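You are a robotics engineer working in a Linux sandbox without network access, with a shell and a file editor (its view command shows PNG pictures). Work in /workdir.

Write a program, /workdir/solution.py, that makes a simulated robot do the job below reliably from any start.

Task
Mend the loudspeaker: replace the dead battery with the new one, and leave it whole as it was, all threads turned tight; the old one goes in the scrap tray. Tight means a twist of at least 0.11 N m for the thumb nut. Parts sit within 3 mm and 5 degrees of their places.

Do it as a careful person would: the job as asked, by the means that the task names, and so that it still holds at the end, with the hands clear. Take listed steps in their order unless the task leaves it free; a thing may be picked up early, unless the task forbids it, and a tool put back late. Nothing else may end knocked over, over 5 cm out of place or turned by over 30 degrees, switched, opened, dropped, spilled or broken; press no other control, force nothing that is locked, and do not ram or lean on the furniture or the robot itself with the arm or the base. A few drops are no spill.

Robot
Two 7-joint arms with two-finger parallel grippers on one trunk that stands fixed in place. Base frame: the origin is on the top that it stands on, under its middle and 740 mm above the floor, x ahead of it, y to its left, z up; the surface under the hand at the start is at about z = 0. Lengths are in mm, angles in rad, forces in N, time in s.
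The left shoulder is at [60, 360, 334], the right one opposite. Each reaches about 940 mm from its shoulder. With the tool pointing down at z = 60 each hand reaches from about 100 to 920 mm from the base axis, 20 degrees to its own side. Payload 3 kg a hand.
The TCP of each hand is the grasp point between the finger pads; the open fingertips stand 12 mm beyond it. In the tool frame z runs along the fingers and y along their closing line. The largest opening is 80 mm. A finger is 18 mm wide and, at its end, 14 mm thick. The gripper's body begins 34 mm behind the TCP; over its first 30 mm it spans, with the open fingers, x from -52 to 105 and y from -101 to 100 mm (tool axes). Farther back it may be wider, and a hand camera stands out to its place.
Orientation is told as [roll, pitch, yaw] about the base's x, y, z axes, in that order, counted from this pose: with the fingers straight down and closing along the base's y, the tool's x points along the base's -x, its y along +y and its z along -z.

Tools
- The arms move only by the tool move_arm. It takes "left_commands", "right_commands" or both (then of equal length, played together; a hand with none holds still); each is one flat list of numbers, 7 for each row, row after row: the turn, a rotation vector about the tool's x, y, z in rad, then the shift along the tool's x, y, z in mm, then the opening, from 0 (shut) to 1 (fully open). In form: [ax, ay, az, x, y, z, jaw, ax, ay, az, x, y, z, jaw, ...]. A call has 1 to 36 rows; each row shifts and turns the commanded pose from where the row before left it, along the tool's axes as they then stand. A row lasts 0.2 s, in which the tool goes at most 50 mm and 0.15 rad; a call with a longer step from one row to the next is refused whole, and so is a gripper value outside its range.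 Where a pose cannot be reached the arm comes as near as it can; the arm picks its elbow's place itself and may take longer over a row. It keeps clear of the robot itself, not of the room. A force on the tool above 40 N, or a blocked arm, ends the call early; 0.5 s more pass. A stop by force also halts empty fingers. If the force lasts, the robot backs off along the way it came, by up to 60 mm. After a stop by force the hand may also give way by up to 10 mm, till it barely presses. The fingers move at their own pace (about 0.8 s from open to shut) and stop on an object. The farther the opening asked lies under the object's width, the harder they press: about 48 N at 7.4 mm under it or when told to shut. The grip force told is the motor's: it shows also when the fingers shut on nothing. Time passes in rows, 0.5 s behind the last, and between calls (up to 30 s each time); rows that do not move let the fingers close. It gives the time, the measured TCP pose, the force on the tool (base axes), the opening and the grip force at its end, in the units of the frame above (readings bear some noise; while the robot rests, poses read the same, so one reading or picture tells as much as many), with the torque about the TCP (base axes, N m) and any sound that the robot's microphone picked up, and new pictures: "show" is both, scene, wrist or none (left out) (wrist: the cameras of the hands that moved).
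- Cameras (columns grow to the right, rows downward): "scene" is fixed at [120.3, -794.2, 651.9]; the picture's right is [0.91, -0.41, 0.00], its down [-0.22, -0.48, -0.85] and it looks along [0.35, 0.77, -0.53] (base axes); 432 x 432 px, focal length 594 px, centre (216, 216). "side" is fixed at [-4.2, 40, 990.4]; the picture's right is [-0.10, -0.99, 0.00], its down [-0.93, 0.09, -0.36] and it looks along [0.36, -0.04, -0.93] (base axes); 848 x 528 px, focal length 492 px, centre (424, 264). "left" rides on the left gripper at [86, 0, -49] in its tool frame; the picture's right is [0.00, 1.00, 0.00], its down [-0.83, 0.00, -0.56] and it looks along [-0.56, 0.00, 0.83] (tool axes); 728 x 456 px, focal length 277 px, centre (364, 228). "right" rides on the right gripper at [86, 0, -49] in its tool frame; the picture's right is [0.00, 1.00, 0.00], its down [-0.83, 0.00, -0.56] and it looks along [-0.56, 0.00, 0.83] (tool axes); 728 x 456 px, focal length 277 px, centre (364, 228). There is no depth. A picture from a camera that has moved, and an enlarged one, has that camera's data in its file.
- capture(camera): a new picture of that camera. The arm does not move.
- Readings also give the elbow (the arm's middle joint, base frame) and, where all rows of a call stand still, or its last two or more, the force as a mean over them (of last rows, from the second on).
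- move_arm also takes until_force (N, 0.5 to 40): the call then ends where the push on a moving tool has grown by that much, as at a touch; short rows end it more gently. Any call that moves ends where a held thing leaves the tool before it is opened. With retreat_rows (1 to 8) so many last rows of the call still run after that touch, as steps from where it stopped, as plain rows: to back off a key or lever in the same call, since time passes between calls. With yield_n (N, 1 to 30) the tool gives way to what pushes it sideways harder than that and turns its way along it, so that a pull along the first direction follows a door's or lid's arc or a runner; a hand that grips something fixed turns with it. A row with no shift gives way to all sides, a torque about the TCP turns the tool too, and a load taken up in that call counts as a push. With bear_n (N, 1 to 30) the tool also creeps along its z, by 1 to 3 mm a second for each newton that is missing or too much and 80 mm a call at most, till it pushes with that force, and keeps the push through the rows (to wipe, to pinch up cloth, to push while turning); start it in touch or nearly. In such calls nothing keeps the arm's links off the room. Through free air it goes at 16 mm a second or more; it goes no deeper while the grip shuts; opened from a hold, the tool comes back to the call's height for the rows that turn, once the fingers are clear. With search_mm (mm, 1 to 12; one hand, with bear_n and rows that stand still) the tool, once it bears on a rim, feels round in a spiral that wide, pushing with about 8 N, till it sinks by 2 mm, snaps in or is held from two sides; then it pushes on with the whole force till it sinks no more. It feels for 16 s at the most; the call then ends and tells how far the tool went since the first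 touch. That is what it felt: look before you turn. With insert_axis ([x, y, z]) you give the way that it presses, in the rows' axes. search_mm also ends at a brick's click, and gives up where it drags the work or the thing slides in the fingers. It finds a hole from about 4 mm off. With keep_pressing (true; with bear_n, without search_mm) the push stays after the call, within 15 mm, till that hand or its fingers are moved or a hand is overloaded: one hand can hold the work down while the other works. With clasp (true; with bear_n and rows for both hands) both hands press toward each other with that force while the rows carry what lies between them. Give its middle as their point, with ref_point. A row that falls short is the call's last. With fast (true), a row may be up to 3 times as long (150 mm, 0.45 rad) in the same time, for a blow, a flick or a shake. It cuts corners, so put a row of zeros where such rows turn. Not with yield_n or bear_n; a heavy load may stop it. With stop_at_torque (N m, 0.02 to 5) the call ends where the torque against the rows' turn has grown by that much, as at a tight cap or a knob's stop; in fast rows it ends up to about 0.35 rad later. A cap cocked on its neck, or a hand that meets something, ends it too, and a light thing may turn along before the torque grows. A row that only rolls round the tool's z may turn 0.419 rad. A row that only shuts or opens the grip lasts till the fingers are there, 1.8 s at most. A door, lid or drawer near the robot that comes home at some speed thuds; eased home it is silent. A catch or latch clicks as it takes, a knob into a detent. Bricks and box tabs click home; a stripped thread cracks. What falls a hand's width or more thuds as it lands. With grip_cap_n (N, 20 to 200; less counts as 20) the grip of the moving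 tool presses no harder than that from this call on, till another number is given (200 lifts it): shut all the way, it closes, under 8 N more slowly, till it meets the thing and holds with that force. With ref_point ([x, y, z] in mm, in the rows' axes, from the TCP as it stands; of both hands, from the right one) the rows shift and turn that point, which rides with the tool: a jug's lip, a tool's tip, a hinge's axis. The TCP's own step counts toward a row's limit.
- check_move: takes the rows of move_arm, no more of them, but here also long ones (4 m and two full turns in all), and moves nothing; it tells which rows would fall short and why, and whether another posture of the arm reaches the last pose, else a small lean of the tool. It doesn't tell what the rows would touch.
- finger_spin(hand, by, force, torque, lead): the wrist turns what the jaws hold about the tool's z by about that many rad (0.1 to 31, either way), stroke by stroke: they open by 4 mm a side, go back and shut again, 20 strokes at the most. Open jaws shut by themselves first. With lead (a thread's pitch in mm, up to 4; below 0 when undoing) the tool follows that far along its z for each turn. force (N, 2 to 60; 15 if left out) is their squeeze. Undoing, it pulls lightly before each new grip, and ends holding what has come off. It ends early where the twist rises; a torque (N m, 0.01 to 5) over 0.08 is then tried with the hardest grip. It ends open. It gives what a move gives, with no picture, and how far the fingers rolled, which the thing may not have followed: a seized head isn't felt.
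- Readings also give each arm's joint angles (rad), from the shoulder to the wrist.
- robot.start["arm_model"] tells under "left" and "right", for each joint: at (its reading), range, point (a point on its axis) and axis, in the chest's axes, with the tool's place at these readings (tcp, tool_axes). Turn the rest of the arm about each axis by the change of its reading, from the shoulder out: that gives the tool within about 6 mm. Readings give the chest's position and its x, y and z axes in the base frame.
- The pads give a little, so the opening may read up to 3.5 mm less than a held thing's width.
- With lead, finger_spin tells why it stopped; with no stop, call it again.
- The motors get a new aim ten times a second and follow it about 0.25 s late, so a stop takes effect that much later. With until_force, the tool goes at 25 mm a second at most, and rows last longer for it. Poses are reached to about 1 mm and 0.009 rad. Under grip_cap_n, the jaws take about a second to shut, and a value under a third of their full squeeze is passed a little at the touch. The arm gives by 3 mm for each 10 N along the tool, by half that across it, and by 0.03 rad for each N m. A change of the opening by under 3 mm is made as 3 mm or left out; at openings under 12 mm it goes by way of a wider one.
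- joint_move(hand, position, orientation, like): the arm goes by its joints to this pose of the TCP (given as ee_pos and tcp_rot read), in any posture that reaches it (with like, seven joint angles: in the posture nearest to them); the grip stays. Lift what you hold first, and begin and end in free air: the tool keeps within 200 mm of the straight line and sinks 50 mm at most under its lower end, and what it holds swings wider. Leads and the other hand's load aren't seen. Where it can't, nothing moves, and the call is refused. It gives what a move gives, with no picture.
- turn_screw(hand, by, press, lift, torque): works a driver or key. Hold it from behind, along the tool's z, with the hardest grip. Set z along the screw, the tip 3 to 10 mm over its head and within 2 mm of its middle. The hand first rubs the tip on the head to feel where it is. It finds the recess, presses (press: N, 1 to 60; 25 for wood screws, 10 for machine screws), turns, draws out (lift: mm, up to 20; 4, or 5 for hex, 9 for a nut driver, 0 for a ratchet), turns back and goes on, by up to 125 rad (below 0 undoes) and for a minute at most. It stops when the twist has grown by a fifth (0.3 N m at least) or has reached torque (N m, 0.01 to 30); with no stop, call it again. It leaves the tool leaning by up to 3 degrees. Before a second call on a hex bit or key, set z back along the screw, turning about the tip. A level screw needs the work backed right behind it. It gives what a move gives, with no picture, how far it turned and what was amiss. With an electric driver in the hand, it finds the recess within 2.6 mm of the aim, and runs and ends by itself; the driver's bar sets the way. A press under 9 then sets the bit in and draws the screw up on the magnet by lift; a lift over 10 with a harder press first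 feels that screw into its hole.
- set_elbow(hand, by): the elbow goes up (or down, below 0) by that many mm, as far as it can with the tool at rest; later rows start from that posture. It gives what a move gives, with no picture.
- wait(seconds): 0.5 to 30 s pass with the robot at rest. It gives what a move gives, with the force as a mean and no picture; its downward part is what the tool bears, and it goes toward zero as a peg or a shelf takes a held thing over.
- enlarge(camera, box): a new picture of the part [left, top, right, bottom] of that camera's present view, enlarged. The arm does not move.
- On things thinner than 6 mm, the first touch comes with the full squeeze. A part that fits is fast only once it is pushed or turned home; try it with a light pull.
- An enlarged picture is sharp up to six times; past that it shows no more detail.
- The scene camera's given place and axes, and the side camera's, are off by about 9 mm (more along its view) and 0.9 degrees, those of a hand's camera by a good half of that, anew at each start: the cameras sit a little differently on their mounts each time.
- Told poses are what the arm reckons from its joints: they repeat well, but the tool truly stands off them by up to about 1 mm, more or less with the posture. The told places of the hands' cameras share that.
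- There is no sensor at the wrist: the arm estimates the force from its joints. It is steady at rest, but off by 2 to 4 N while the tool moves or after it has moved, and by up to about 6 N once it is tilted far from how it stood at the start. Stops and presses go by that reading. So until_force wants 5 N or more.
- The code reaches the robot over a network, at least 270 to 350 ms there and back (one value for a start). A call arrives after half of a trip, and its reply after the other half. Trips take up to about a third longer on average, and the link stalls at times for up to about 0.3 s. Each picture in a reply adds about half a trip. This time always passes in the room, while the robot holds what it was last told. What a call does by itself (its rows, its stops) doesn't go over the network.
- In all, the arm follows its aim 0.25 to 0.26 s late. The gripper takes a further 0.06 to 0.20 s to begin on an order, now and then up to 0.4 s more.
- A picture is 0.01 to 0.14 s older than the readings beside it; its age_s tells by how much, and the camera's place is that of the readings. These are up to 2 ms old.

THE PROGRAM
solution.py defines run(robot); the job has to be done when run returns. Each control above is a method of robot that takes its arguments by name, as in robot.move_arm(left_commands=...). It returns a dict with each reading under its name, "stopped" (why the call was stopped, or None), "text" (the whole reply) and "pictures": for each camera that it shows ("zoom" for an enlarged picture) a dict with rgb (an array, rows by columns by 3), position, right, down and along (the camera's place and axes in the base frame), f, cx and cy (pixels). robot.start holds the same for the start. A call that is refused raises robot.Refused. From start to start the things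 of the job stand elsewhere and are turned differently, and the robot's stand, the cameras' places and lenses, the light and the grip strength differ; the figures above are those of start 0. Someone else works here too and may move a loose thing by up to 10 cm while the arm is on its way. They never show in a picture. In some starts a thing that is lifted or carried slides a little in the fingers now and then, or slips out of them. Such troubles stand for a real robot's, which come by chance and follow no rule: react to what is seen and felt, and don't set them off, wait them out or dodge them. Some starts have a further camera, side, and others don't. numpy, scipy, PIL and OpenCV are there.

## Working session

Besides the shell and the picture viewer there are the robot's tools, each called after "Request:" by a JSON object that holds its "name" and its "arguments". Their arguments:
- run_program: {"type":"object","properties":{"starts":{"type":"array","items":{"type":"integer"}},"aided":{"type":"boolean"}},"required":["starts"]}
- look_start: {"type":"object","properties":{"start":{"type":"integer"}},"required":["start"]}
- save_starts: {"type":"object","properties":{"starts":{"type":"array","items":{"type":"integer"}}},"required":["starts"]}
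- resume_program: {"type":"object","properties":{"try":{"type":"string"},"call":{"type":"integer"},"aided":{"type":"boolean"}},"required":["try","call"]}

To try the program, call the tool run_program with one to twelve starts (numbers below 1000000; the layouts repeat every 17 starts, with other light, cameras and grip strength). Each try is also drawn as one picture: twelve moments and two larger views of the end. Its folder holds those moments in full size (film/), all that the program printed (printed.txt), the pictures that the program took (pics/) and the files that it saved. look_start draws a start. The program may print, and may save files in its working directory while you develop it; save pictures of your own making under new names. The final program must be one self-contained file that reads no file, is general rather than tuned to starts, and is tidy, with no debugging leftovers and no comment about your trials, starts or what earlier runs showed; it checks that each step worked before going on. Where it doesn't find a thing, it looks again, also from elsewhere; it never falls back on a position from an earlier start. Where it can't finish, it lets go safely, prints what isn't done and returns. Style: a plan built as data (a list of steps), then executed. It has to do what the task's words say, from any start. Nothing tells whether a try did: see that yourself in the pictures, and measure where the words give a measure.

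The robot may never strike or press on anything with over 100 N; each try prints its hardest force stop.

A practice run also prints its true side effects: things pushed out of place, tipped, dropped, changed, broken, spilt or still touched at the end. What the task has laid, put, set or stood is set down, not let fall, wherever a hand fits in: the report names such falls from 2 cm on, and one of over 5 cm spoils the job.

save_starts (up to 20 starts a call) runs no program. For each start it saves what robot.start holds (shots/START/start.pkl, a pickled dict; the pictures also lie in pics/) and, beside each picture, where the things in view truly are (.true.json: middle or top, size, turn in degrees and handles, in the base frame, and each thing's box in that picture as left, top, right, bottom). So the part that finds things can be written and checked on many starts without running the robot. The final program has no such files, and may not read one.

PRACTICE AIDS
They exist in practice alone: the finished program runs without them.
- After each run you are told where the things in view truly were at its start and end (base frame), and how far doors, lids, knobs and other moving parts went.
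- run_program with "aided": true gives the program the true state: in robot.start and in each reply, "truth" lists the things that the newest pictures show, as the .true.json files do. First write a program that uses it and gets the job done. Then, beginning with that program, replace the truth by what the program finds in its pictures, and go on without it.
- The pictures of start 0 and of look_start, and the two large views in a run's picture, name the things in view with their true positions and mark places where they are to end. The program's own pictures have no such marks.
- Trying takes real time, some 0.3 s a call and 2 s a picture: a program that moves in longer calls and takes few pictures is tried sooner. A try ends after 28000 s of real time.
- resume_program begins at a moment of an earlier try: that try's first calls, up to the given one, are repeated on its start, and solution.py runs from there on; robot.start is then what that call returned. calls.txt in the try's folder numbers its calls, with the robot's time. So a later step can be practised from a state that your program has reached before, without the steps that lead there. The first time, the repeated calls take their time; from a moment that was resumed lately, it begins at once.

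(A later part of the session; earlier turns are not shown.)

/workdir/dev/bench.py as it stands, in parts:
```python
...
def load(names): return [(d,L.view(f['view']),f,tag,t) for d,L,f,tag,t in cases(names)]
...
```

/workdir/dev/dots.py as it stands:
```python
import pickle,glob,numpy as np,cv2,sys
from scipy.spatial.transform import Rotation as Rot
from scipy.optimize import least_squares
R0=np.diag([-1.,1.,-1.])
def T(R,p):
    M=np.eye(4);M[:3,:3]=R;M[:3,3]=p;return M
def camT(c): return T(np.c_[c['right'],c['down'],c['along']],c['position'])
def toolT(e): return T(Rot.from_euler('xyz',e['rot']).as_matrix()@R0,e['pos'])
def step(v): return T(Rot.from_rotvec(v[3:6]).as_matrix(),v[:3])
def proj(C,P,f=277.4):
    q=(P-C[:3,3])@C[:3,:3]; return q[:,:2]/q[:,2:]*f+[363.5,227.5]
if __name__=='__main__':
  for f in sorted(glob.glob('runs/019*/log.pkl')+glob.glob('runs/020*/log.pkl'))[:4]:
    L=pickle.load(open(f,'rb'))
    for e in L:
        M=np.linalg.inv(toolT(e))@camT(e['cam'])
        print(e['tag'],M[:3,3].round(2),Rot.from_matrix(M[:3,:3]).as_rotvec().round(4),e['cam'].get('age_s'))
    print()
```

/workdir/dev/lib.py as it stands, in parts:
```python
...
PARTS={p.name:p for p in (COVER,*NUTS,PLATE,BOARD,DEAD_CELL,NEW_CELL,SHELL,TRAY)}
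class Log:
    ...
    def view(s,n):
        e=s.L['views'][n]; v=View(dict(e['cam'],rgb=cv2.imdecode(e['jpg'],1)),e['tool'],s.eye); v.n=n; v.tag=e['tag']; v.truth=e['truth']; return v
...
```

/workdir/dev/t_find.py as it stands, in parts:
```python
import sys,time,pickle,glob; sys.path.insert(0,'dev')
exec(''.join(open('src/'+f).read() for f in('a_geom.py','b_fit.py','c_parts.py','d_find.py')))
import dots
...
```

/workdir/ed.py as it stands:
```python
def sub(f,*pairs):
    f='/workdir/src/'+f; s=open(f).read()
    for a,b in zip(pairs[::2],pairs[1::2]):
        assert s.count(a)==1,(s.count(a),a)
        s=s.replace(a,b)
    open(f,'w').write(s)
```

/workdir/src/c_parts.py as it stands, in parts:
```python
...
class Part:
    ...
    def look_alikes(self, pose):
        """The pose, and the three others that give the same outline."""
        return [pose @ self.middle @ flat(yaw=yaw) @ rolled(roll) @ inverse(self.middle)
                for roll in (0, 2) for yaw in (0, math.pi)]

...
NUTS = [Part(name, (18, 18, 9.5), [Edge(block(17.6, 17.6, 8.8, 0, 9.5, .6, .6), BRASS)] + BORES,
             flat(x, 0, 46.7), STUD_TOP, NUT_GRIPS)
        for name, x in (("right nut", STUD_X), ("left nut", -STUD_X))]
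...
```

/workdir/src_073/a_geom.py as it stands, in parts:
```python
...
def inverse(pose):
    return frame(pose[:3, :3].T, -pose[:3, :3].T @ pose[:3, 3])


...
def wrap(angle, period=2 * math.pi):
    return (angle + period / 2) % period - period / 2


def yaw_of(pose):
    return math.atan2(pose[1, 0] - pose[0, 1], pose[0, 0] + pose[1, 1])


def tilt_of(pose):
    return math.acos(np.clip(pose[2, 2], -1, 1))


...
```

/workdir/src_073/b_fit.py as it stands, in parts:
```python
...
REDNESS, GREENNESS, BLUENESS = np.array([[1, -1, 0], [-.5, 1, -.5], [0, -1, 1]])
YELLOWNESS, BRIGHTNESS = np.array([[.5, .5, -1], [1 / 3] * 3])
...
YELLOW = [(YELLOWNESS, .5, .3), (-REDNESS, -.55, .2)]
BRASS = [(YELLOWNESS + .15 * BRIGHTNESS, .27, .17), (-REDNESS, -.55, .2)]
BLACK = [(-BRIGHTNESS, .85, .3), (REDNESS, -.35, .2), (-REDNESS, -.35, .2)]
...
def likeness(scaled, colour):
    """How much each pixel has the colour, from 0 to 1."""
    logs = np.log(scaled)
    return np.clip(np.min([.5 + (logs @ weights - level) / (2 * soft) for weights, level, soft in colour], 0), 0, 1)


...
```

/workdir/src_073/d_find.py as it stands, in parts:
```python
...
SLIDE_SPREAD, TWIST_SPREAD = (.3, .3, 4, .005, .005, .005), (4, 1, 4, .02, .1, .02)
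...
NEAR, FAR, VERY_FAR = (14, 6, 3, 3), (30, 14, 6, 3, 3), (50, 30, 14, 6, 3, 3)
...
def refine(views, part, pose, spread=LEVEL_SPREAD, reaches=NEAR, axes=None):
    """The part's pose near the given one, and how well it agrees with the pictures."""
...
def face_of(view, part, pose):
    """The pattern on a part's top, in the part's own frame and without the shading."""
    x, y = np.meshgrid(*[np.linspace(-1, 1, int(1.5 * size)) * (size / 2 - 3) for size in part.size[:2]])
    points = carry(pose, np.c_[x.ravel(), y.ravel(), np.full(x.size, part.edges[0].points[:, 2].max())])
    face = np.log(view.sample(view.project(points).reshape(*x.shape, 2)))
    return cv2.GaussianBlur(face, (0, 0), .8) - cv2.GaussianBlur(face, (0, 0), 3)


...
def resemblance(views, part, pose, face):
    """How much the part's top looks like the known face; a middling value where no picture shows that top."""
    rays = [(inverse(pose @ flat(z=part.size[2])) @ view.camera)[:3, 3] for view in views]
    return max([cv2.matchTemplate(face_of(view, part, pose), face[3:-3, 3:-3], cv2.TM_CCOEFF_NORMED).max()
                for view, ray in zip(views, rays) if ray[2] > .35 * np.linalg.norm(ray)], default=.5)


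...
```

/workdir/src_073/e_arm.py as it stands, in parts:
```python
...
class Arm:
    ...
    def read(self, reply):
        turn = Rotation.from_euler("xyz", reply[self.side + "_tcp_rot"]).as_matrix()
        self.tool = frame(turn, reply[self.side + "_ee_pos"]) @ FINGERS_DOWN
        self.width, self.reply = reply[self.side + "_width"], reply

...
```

```bash
cd /workdir; cat > /tmp/t.py <<'EOF'
exec(open('dev/lib.py').read())
R=pickle.load(open('/tmp/nuts.pkl','rb')); rng=np.random.default_rng(0)
S=[R[i] for i in rng.choice(len(R),60,replace=False)]
cands=[BRASS,[(YELLOWNESS+.5*BRIGHTNESS,.25,.17),(-REDNESS,-.45,.15)],[(YELLOWNESS+.7*BRIGHTNESS,.27,.17),(-REDNESS,-.45,.15)]]
rows=[]
for k in range(0,60,20):
    rows.append(np.hstack([r[5][...,::-1] for r in S[k:k+20]]))
    for c in cands: rows.append(np.hstack([np.dstack([likeness(r[4],c)*255]*3).astype(np.uint8) for r in S[k:k+20]]))
cv2.imwrite('v/a.png',cv2.resize(np.vstack(rows),None,fx=2,fy=2,interpolation=cv2.INTER_NEAREST))
yy,xx=np.mgrid[-20:21,-20:21]; rr=np.hypot(xx,yy)
X=[];B=[]
for r in R:
    lg=np.log(r[4]); a=lg[(rr>2)&(rr<4.5)]; b=lg[(rr>11)&(rr<15)]
    X.append([np.median(a@w) for w in (YELLOWNESS,BRIGHTNESS,REDNESS)]); B.append([np.median(b@w) for w in (YELLOWNESS,BRIGHTNESS,REDNESS)])
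X=np.array(X);B=np.array(B)
print(np.percentile(X,[1,5,25,50,75,95,99],axis=0).round(2).T); print(np.percentile(B,[1,5,25,50,75,95,99],axis=0).round(2).T)
for w in (.15,.3,.5,.7,1): print(w,np.percentile(X[:,0]+w*X[:,1],[1,2,5,10,25,50]).round(2),np.percentile(B[:,0]+w*B[:,1],[50,75,95,99]).round(2))
EOF
python3 /tmp/t.py
```

```text
[[-0.11  0.15  0.61  0.71  0.76  0.81  0.86]
 [-0.98 -0.9  -0.7  -0.25  0.1   0.38  0.44]
 [-0.07 -0.05  0.12  0.16  0.17  0.19  0.21]]
[[-0.06 -0.04 -0.03 -0.02  0.01  0.03  0.04]
 [-0.32 -0.22 -0.06  0.02  0.08  0.16  0.22]
 [-0.02 -0.02 -0.02 -0.01 -0.01  0.    0.01]]
0.15 [-0.06  0.02  0.21  0.36  0.54  0.66] [-0.01 -0.    0.01  0.03]
0.3 [0.01 0.08 0.22 0.33 0.45 0.59] [-0.01  0.    0.03  0.04]
0.5 [0.05 0.09 0.18 0.23 0.33 0.52] [-0.01  0.02  0.05  0.07]
0.7 [-0.02  0.01  0.06  0.09  0.21  0.49] [-0.    0.03  0.09  0.12]
1 [-0.27 -0.23 -0.19 -0.15 -0.    0.44] [0.   0.06 0.13 0.18]
```

View /workdir/v/a.png

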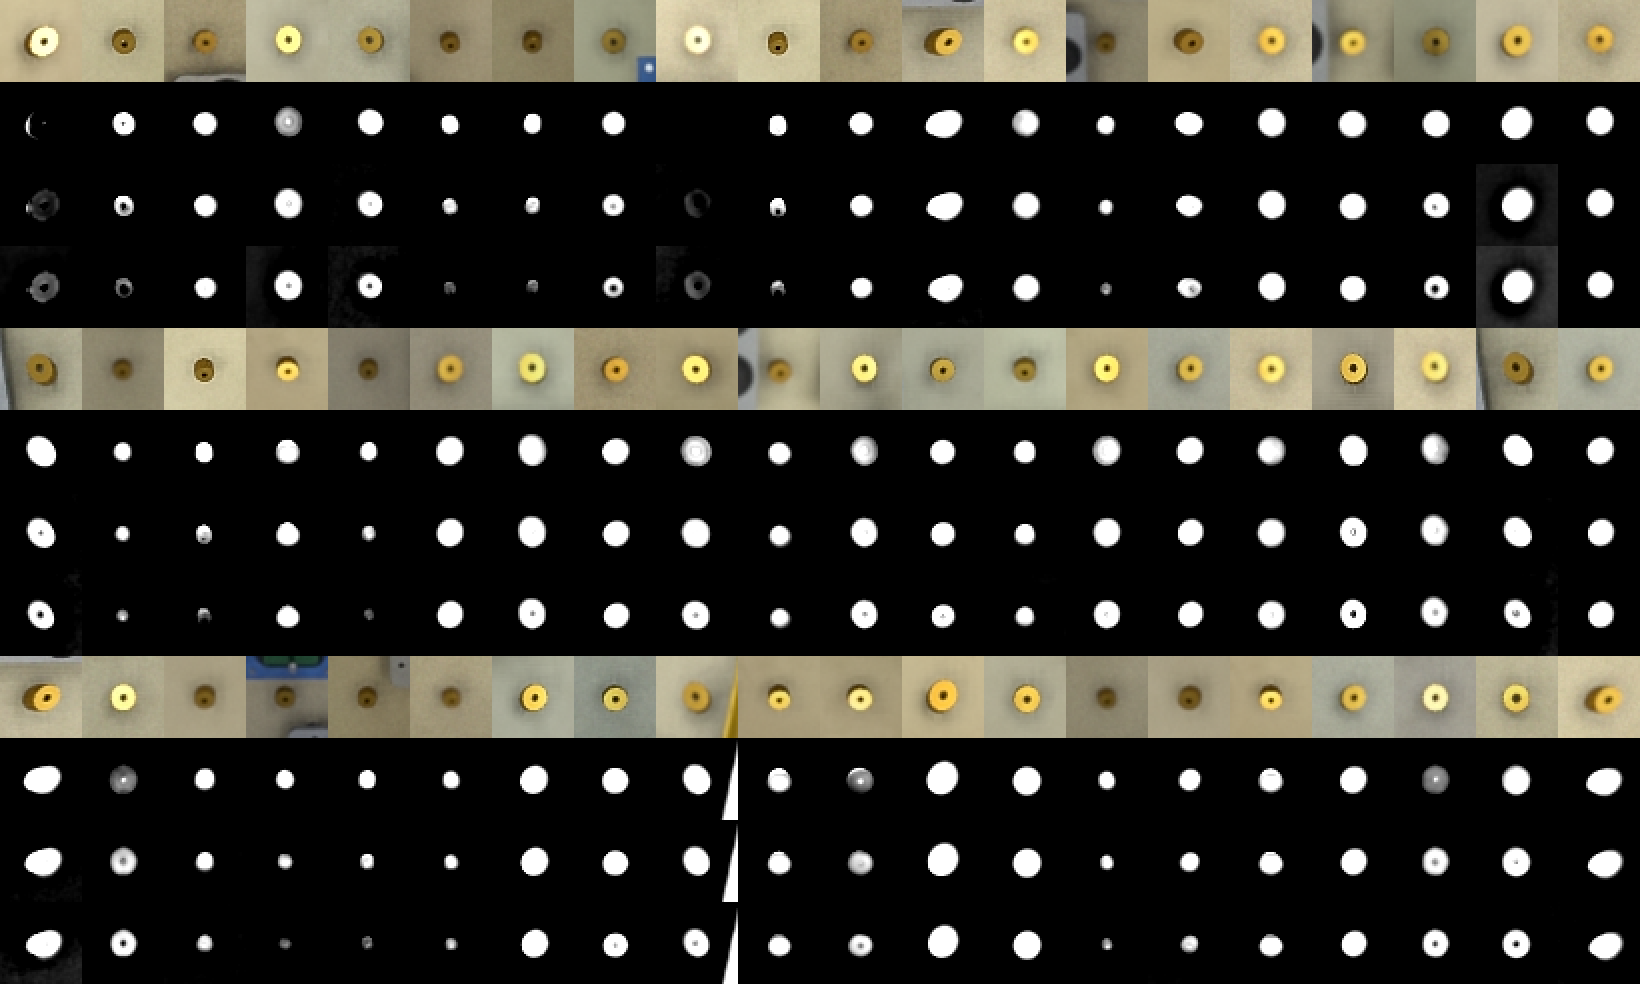

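```bash
cd /workdir; cat > dev/t_brass2.py <<'EOF'
exec(open('dev/lib.py').read())
NEW=[(YELLOWNESS+.3*BRIGHTNESS,.19,.13),(-REDNESS,-.38,.12)]
nut=NUTS[0]; old=list(nut.edges); new=[old[0]._replace(colour=NEW)]+old[1:]
import collections
D=collections.defaultdict(list)
for d in sorted(glob.glob('runs/05[5-9]*/log.pkl')+glob.glob('runs/06*/log.pkl')+glob.glob('runs/07*/log.pkl')):
    try: g=Log(d.split('/')[1])
    except Exception: continue
    for f in g.fits:
        if 'nut' not in f['part']: continue
        tag=f['tag'].split('>')[-1]
        if tag in('locate','<lambda>','note'): continue
        v=g.view(f['view'])
        kw={'inspect':dict(reaches=FAR),'lay_aside':dict(reaches=FAR),'check_hold':dict(spread=SLIDE_SPREAD,reaches=VERY_FAR,axes=v.tool),'take_up':dict(spread=SLIDE_SPREAD,axes=v.tool)}.get(tag,{})
        r=[]
        for E in (old,new):
            nut.edges=E; r.append(refine([v],nut,f['prior'],**kw))
        D[tag].append((np.linalg.norm((r[0][0]-r[1][0])[:3,3]),r[0][1],r[1][1],d[5:18],f['view']))
for t,a in D.items():
    x=np.array([q[:3] for q in a]); print(t,len(a),'shift',np.percentile(x[:,0],[50,90,99,100]).round(2),'old',np.percentile(x[:,1],[1,5,25,50]).round(2),'new',np.percentile(x[:,2],[1,5,25,50]).round(2))
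    print('   ',[(round(q[0],1),round(q[1],2),round(q[2],2),*q[3:]) for q in sorted(a,reverse=True)[:4]])
EOF
time python3 dev/t_brass2.py
```

```text
unscrew 89 shift [0.06 0.11 0.19 0.43] old [0.56 0.66 0.76 0.78] new [0.53 0.63 0.7  0.72]
    [(0.4, 0.78, 0.56, '059_start93/l', 97), (0.2, 0.78, 0.66, '059_start89/l', 15), (0.2, 0.77, 0.73, '059_start85/l', 25), (0.1, 0.84, 0.71, '067_start92/l', 35)]
take_up 210 shift [0.04 0.08 0.11 0.13] old [0.01 0.46 0.77 0.83] new [0.01 0.42 0.72 0.77]
    [(0.1, 0.44, 0.44, '059_start87/l', 121), (0.1, 0.29, 0.23, '059_start88/l', 109), (0.1, 0.61, 0.55, '074_start109/', 98), (0.1, 0.82, 0.75, '059_start88/l', 16)]
check_hold 362 shift [0.03 0.06 0.18 0.9 ] old [0.48 0.54 0.77 0.82] new [0.42 0.51 0.73 0.79]
    [(0.9, 0.46, 0.3, '067_start101/', 51), (0.9, 0.46, 0.3, '067_start101/', 51), (0.2, 0.49, 0.49, '065_start93/l', 32), (0.2, 0.49, 0.49, '065_start93/l', 32)]
lay_aside 71 shift [0.01 0.05 0.12 0.13] old [0.84 0.94 0.97 0.98] new [0.84 0.92 0.97 0.98]
    [(0.1, 1.0, 0.98, '059_start93/l', 113), (0.1, 0.97, 0.97, '058_start73/l', 25), (0.1, 0.97, 0.97, '074_start112/', 18), (0.1, 0.94, 0.94, '058_start81/l', 29)]
inspect 204 shift [ 0.01  0.67 10.88 20.71] old [0.   0.   0.52 1.  ] new [0.   0.   0.43 0.98]
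    [(20.7, 0.25, 0.34, '074_start103/', 299), (13.6, 0.21, 0.0, '074_start103/', 412), (10.9, 0.19, 0.0, '074_start103/', 535), (9.0, 0.19, 0.0, '074_start103/', 318)]
grasp 121 shift [0.04 0.1  0.19 0.21] old [0.   0.4  0.74 0.84] new [0.   0.38 0.69 0.79]
    [(0.2, 0.63, 0.63, '067_start101/', 111), (0.2, 0.45, 0.45, '059_start87/l', 121), (0.2, 0.4, 0.37, '059_start93/l', 145), (0.1, 0.6, 0.54, '074_start109/', 98)]
real	0m34.146s
user	0m33.589s
sys	0m0.668s
```

```bash
cd /workdir; sed -i 's/^NEW=.*/NEW=eval(sys.argv[1])/' dev/t_brass2.py; sed -i "s/if 'nut' not in f\['part'\]: continue/if 'nut' not in f['part'] or 'start103' in d: continue/" dev/t_brass2.py; (python3 dev/t_brass2.py "[(YELLOWNESS+.2*BRIGHTNESS,.19,.13),(-REDNESS,-.42,.12)]" > /tmp/o1 &  python3 dev/t_brass2.py "[(YELLOWNESS+.15*BRIGHTNESS,.2,.14),(-REDNESS,-.42,.12)]" > /tmp/o2; wait); cat /tmp/o1 /tmp/o2 | cut -c1-200
```

```text
unscrew 87 shift [0.01 0.03 0.08 0.09] old [0.56 0.66 0.76 0.78] new [0.59 0.67 0.75 0.78]
    [(0.1, 0.57, 0.65, '065_start93/l', 6), (0.1, 0.83, 0.83, '074_start111/', 15), (0.1, 0.8, 0.78, '074_start104/', 21), (0.1, 0.82, 0.82, '067_start94/l', 22)]
take_up 207 shift [0.01 0.03 0.07 0.32] old [0.01 0.46 0.77 0.83] new [0.01 0.47 0.77 0.81]
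    [(0.3, 0.53, 0.51, '067_start101/', 129), (0.1, 0.41, 0.43, '059_start93/l', 183), (0.1, 0.88, 0.87, '059_start95/l', 94), (0.1, 0.79, 0.77, '067_start101/', 111)]
check_hold 358 shift [0.01 0.03 0.11 0.17] old [0.48 0.54 0.76 0.82] new [0.48 0.55 0.76 0.82]
    [(0.2, 0.49, 0.53, '065_start93/l', 32), (0.2, 0.49, 0.53, '065_start93/l', 32), (0.1, 0.64, 0.74, '059_start93/l', 135), (0.1, 0.64, 0.74, '059_start93/l', 135)]
lay_aside 70 shift [0.01 0.03 0.06 0.06] old [0.84 0.94 0.97 0.98] new [0.84 0.94 0.97 0.98]
    [(0.1, 1.0, 1.0, '057_start99/l', 18), (0.1, 1.0, 0.98, '067_start88/l', 31), (0.0, 1.0, 1.0, '058_start81/l', 117), (0.0, 0.94, 0.94, '058_start81/l', 29)]
inspect 154 shift [0.   0.02 0.04 0.05] old [0.26 0.75 0.98 1.  ] new [0.25 0.77 0.98 1.  ]
    [(0.0, 0.95, 0.95, '059_start95/l', 47), (0.0, 0.98, 1.0, '059_start95/l', 93), (0.0, 0.97, 0.98, '067_start101/', 105), (0.0, 0.67, 0.77, '058_start79/l', 102)]
grasp 120 shift [0.01 0.03 0.08 0.31] old [0.   0.4  0.74 0.84] new [0.   0.42 0.72 0.83]
    [(0.3, 0.43, 0.47, '062_start88/l', 26), (0.1, 0.45, 0.47, '059_start87/l', 121), (0.1, 0.79, 0.76, '067_start101/', 106), (0.1, 0.52, 0.54, '067_start101/', 139)]
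unscrew 87 shift [0.03 0.06 0.16 0.48] old [0.56 0.66 0.76 0.78] new [0.62 0.69 0.78 0.82]
    [(0.5, 0.55, 0.78, '059_start93/l', 109), (0.1, 0.83, 0.9, '074_start111/', 15), (0.1, 0.57, 0.63, '065_start93/l', 6), (0.1, 0.78, 0.84, '074_start110/', 25)]
take_up 207 shift [0.02 0.05 0.07 0.11] old [0.01 0.46 0.77 0.83] new [0.01 0.5  0.78 0.85]
    [(0.1, 0.41, 0.41, '059_start93/l', 183), (0.1, 0.88, 0.88, '059_start95/l', 94), (0.1, 0.44, 0.55, '059_start87/l', 121), (0.1, 0.61, 0.63, '059_start89/l', 113)]
check_hold 358 shift [0.02 0.05 0.16 0.21] old [0.48 0.54 0.76 0.82] new [0.48 0.56 0.78 0.84]
    [(0.2, 0.49, 0.52, '065_start93/l', 32), (0.2, 0.49, 0.52, '065_start93/l', 32), (0.2, 0.6, 0.82, '059_start87/l', 122), (0.2, 0.6, 0.82, '059_start87/l', 122)]
lay_aside 70 shift [0.01 0.05 0.08 0.09] old [0.84 0.94 0.97 0.98] new [0.84 0.94 0.97 0.99]
    [(0.1, 0.92, 0.94, '059_start92/l', 28), (0.1, 1.0, 1.0, '057_start99/l', 18), (0.1, 1.0, 0.98, '067_start88/l', 31), (0.1, 0.94, 0.92, '058_start81/l', 29)]
inspect 154 shift [0.01 0.03 0.06 0.07] old [0.26 0.75 0.98 1.  ] new [0.27 0.76 0.98 1.  ]
    [(0.1, 0.95, 0.98, '059_start95/l', 47), (0.1, 0.98, 1.0, '059_start95/l', 93), (0.1, 0.94, 0.94, '059_start85/l', 130), (0.0, 1.0, 1.0, '059_start91/l', 102)]
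grasp 120 shift [0.02 0.06 0.17 0.18] old [0.   0.4  0.74 0.84] new [0.   0.44 0.72 0.85]
    [(0.2, 0.59, 0.63, '059_start89/l', 113), (0.2, 0.43, 0.46, '062_start88/l', 26), (0.2, 0.56, 0.56, '059_start87/l', 99), (0.1, 0.93, 0.92, '058_start81/l', 109)]
```

```bash
cd /workdir; cat > _e.py <<'EOF'
from ed import sub
sub('b_fit.py', '''BRASS = [(YELLOWNESS + .15 * BRIGHTNESS, .27, .17), (-REDNESS, -.55, .2)]''', '''BRASS = [(YELLOWNESS + .15 * BRIGHTNESS, .2, .14), (-REDNESS, -.42, .12)]''')
EOF
python3 _e.py; cat dev/t_tri.py; cat dev/t_face.py; ./nl.sh 074_start108 "DROPPING new battery (272" 40 260
```

```text
exec(open('dev/bench.py').read().split("if __name__")[0])
import re
for d in sorted(sum([glob.glob('runs/'+a+'*') for a in sys.argv[2:]],[])):
    L=Log(d[5:]); txt=open(d+'/out.txt').read()
    for m in re.finditer(r'tri v(\d+) ([a-z ]+?) \[?\'?(\(.*?\)|None).* TRUE (.*)',txt):
        k,part=int(m[1]),PARTS[m[2]]; T=eval(m[4])
        if not T or m[3]=='None' or not re.search(sys.argv[1],part.name): continue
        old=np.array(m[3][1:].split('|')[0].split(),float); t=min(T,key=lambda t:math.dist(t[0],old))
        V=[L.view(k+i) for i in range(3)]; t0=time.time(); H=L.L['ground'].astype(np.float32)
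        for o in V[0].truth:
            for p in (PLATE,COVER,BOARD,NEW_CELL):
                if o['name']==NM[p.name] and p is not part and 'centre' in o: stamp(H,flat(*o['centre'][:2],o['foot_top_z'][0],math.radians(o['yaw'])),p.size)
        room=Room(H)
        def doubt(pose):
            mid=pose@part.middle; return (not -4<mid[2,3]<90 or any(math.dist(mid[:2,3],o[0][:2])<14 for o in T if o is not t))+.35*(not room.fits([raised(mid,10)],np.zeros((1,3)),-5)[0])+min(math.dist(mid[:2,3],t[0][:2])/1500,.15)
        R=triangulate(V,part,doubt,.3); q=R[0]@part.middle if R else flat(); close='round' in V[0].tag
        e=math.dist(q[:2,3],t[0][:2]); te=abs(min(math.degrees(tilt_of(q)),180-math.degrees(tilt_of(q)))-min(t[2],180-t[2]))
        print('\n',d[5:],k,part.name,'close' if close else 'far','n',len(R),'err %.1f tilt %d terr %.0f'%(e,t[2],te),'%.1fs'%(time.time()-t0),end='') if (e>3 or te>5 and close) else print('.',end='',flush=True)
exec(open('dev/lib.py').read())
def raw(view, part, pose):
    x, y = np.meshgrid(*[np.linspace(-1, 1, int(1.5 * size)) * (size / 2 - 3) for size in part.size[:2]])
    points = carry(pose, np.c_[x.ravel(), y.ravel(), np.full(x.size, part.edges[0].points[:, 2].max())])
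    return np.log(view.sample(view.project(points).reshape(*x.shape, 2)))
bp=lambda f,s:cv2.GaussianBlur(f,(0,0),.8)-cv2.GaussianBlur(f,(0,0),s)
def m(a,b,s): return float(cv2.matchTemplate(bp(a,s),bp(b,s)[3:-3,3:-3],cv2.TM_CCOEFF_NORMED).max())
R={}
for d in sorted(glob.glob('runs/038*')+glob.glob('runs/044*')+glob.glob('runs/034*')):
    a=Log(d[5:])
    for name in ('new battery','board','driver plate','cover'):
        P=PARTS[name]; F=[f for f in a.fits if f['part']==name and f['tag'].endswith(('inspect','inspect_speaker')) and f['agreement']>.55 and tilt_of(f['pose'])<.6]
        if len(F)<2: continue
        ref=raw(a.view(F[0]['view']),P,F[0]['pose'])
        for f in F[1:]:
            v=a.view(f['view']); o=[raw(v,P,q) for q in P.look_alikes(f['pose'])[:2]]
            R.setdefault(name,[]).append([x for s in (8,4,2.5) for x in sorted(m(q,ref,s) for q in o)[::-1]])
for k,v in R.items(): print(k,len(v)); print(np.percentile(v,[0,10,50,100],axis=0).round(2))
a=Log('044_start73'); f=[f for f in a.fits if f['part']=='new battery'][0]; ref=raw(a.view(f['view']),NEW_CELL,f['pose'])
p=flat(247.2,210.6,0,np.radians(90.4))
for s in (8,4,2.5): print(s,[round(m(raw(a.view(n),NEW_CELL,q),ref,s),2) for n in (60,61,62,64) for q in NEW_CELL.look_alikes(p)[:2]])
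a=Log('044_start81'); f=[f for f in a.fits if f['part']=='driver plate'][0]; ref=raw(a.view(f['view']),PLATE,f['pose'])
p=flat(241,106,-11,np.radians(91))
for s in (8,4,2.5): print(s,[round(m(raw(a.view(n),PLATE,q),ref,s),2) for n in (96,97,98) for q in PLATE.look_alikes(p)[:2]])
While DROPPING new battery (272.8 29.7 67.1 | -140 t5.4)
While trying to put in the new battery: the new battery slipped out of the fingers.
     tri v82 new battery ['(304.3 102.9 5.8 | 82.5 t88) a0.86', '(230.1 115.4 -0.9 | 82.6 t98.7) a0.79', '(304 186.3 8.1 | 80.8 t86.8) a0.81'] TRUE [<268, 23, 7 y-166 t5>]
     tri v85 new battery [] TRUE [<268, 23, 7 y-166 t5>]
     tri v88 new battery [] TRUE [<268, 23, 7 y-166 t5>]
     tri v91 new battery ['(304.1 97.9 12.8 | 91.1 t90) a0.74', '(310.4 160.4 30.2 | 90.8 t96.4) a0.63', '(304.6 70 14.3 | 85.4 t90.4) a0.67'] TRUE [<268, 23, 7 y-166 t5>]
     tri v94 new battery [] TRUE [<268, 23, 7 y-166 t5>]
     tri v97 new battery [] TRUE [<268, 23, 7 y-166 t5>]
     tri v100 new battery ['(230.8 98 6.8 | 83.6 t88.4) a0.85', '(230.8 141.3 3.5 | 90.9 t89.3) a0.85', '(298.6 166 25.3 | 80.2 t72.3) a0.66'] TRUE [<268, 23, 7 y-166 t5>]
     tri v103 new battery [] TRUE [<268, 23, 7 y-166 t5>]
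     tri v106 new battery [] TRUE [<268, 23, 7 y-166 t5>]
While trying to put in the new battery: the new battery is nowhere to be seen.
     tri v110 new battery ['(304.5 114.3 1.8 | 80.7 t88.2) a0.89', '(304.2 186.5 5.4 | 82.3 t87.3) a0.80', '(230.9 113.1 3 | 75.6 t98.8) a0.73'] TRUE [<268, 23, 7 y-166 t5>]
     tri v113 new battery [] TRUE [<268, 23, 7 y-166 t5>]
     tri v116 new battery [] TRUE [<268, 23, 7 y-166 t5>]
     tri v119 new battery ['(306.7 91.6 20.4 | 92.9 t93.9) a0.74', '(306.8 129.5 20.7 | 91.7 t94.5) a0.77', '(307.3 167.1 23 | 90.2 t94.8) a0.67'] TRUE [<268, 23, 7 y-166 t5>]
     tri v122 new battery [] TRUE [<268, 23, 7 y-166 t5>]
     tri v125 new battery [] TRUE [<268, 23, 7 y-166 t5>]
     tri v128 new battery ['(231.2 97.1 10.3 | 87.2 t88.6) a0.85', '(231.2 156.7 2.6 | 90.5 t88.3) a0.87', '(231.5 130.5 2.6 | 90.7 t91.3) a0.86'] TRUE [<268, 23, 7 y-166 t5>]
     tri v131 new battery [] TRUE [<268, 23, 7 y-166 t5>]
     tri v134 new battery [] TRUE [<268, 23, 7 y-166 t5>]
While trying to put in the new battery: the new battery is nowhere to be seen.
     tri v138 new battery ['(304.3 105.8 9.2 | 83.4 t88.4) a0.87', '(304.1 144.5 6.7 | 77.5 t87.6) a0.89', '(230.2 92.2 -1.1 | 73.9 t99.3) a0.78'] TRUE [<268, 23, 7 y-166 t5>]
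     tri v141 new battery [] TRUE [<268, 23, 7 y-166 t5>]
     tri v144 new battery [] TRUE [<268, 23, 7 y-166 t5>]
     tri v147 new battery ['(308.5 94.5 24.1 | 85.4 t97.8) a0.68', '(306.7 153.2 14.5 | 85.1 t99) a0.68', '(266.4 24.2 9.1 | 16.2 t11.8) a0.58'] TRUE [<268, 23, 7 y-166 t5>]
     tri v150 new battery [] TRUE [<268, 23, 7 y-166 t5>]
     tri v153 new battery [] TRUE [<268, 23, 7 y-166 t5>]
     tri v156 new battery ['(231.2 128 0.1 | 89.8 t90.5) a0.86', '(231.3 100.6 2 | 87.4 t89) a0.86', '(305.7 101 -0.1 | 88.5 t74.6) a0.72'] TRUE [<268, 23, 7 y-166 t5>]
     tri v159 new battery [] TRUE [<268, 23, 7 y-166 t5>]
     tri v162 new battery [] TRUE [<268, 23, 7 y-166 t5>]
While trying to put in the new battery: the new battery is nowhere to be seen.
     tri v166 new battery ['(304.1 119.1 4.4 | 97.7 t91.5) a0.83', '(303.8 142.1 6.2 | 75.4 t87.8) a0.88', '(229.4 116.9 -3.4 | 80 t99) a0.73'] TRUE [<268, 23, 7 y-166 t5>]
     tri v169 new battery [] TRUE [<268, 23, 7 y-166 t5>]
     tri v172 new battery [] TRUE [<268, 23, 7 y-166 t5>]
     tri v175 new battery ['(303.3 119.4 10.3 | 91.3 t90.2) a0.73', '(266.7 23.7 9.7 | 15.3 t12.5) a0.60', '(252.2 219 2.1 | 17.9 t57.3) a0.54'] TRUE [<268, 23, 7 y-166 t5>]
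     tri v178 new battery [] TRUE [<268, 23, 7 y-166 t5>]
     tri v181 new battery ['(267.9 23.2 6.9 | 14.3 t4.9) a0.61'] TRUE [<268, 23, 7 y-166 t5>]
     note new battery (267.9 23.6 2 | -165.7 t5.1)
     grip 28 0 False c0.3
```

```bash
cd /workdir; cat > dev/t_head.py <<'EOF'
exec(open('dev/lib.py').read())
NM={'board':'amplifier board','driver plate':'driver plate','cover':'grille cover','new battery':'new battery'}
OUT=[]
for d in sorted(glob.glob('runs/0[4-7]*/log.pkl')):
    try: g=Log(d.split('/')[1])
    except Exception: continue
    if not g.L['views'] or not g.L['views'][0]['tag'].startswith('map_bench'): continue
    for name in ('board','driver plate'):
        P=PARTS[name]; F=[f for f in g.fits if f['part']==name and f['tag'].endswith(('inspect','inspect_speaker','locate','grasp','lay_aside')) and f['agreement']>.55 and tilt_of(f['pose'])<.6]
        if not F or not F[0]['tag'].endswith('inspect_speaker'): continue
        v0=g.view(F[0]['view']); done=set()
        for f in F[1:]:
            if not f['tag'].endswith(('inspect','locate')) or f['view'] in done: continue
            done.add(f['view']); v=g.view(f['view'])
            T=[o for o in v.truth or [] if o['name']==NM[name] and 'centre' in o and (o.get('tilt') or 0)<40]
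            if not T: continue
            o=P.look_alikes(f['pose'])[:2]; o.sort(key=lambda q:abs(wrap(yaw_of(q)-math.radians(T[0]['yaw']))))
            OUT.append((name,d.split('/')[1],F[0]['view'],F[0]['pose'],f['view'],3 if f['tag'].endswith('locate') else 1,o))
pickle.dump(OUT,open('/tmp/head.pkl','wb')); print(len(OUT))
logs={}
for name,run,n0,p0,n,k,o in OUT:
    g=logs.get(run) or logs.clear() or logs.setdefault(run,Log(run)); P=PARTS[name]
    face=face_of(g.view(n0),P,p0); V=[g.view(n+i) for i in range(k)]
    r=[resemblance(V,P,q,face) for q in o]
    if r[0]-r[1]<.12: print(name,run,n,k,np.round(r,2),'cam',(inverse(o[0])@V[0].camera)[:3,3].round(),'ref',(inverse(p0)@g.view(n0).camera)[:3,3].round())
EOF
time python3 dev/t_head.py
```

```text
2
driver plate 057_start99 60 1 [0.73 0.69] cam [ 84.  -6. 129.] ref [ 83.  -6. 128.]
real	0m1.815s
user	0m1.008s
sys	0m0.935s
```

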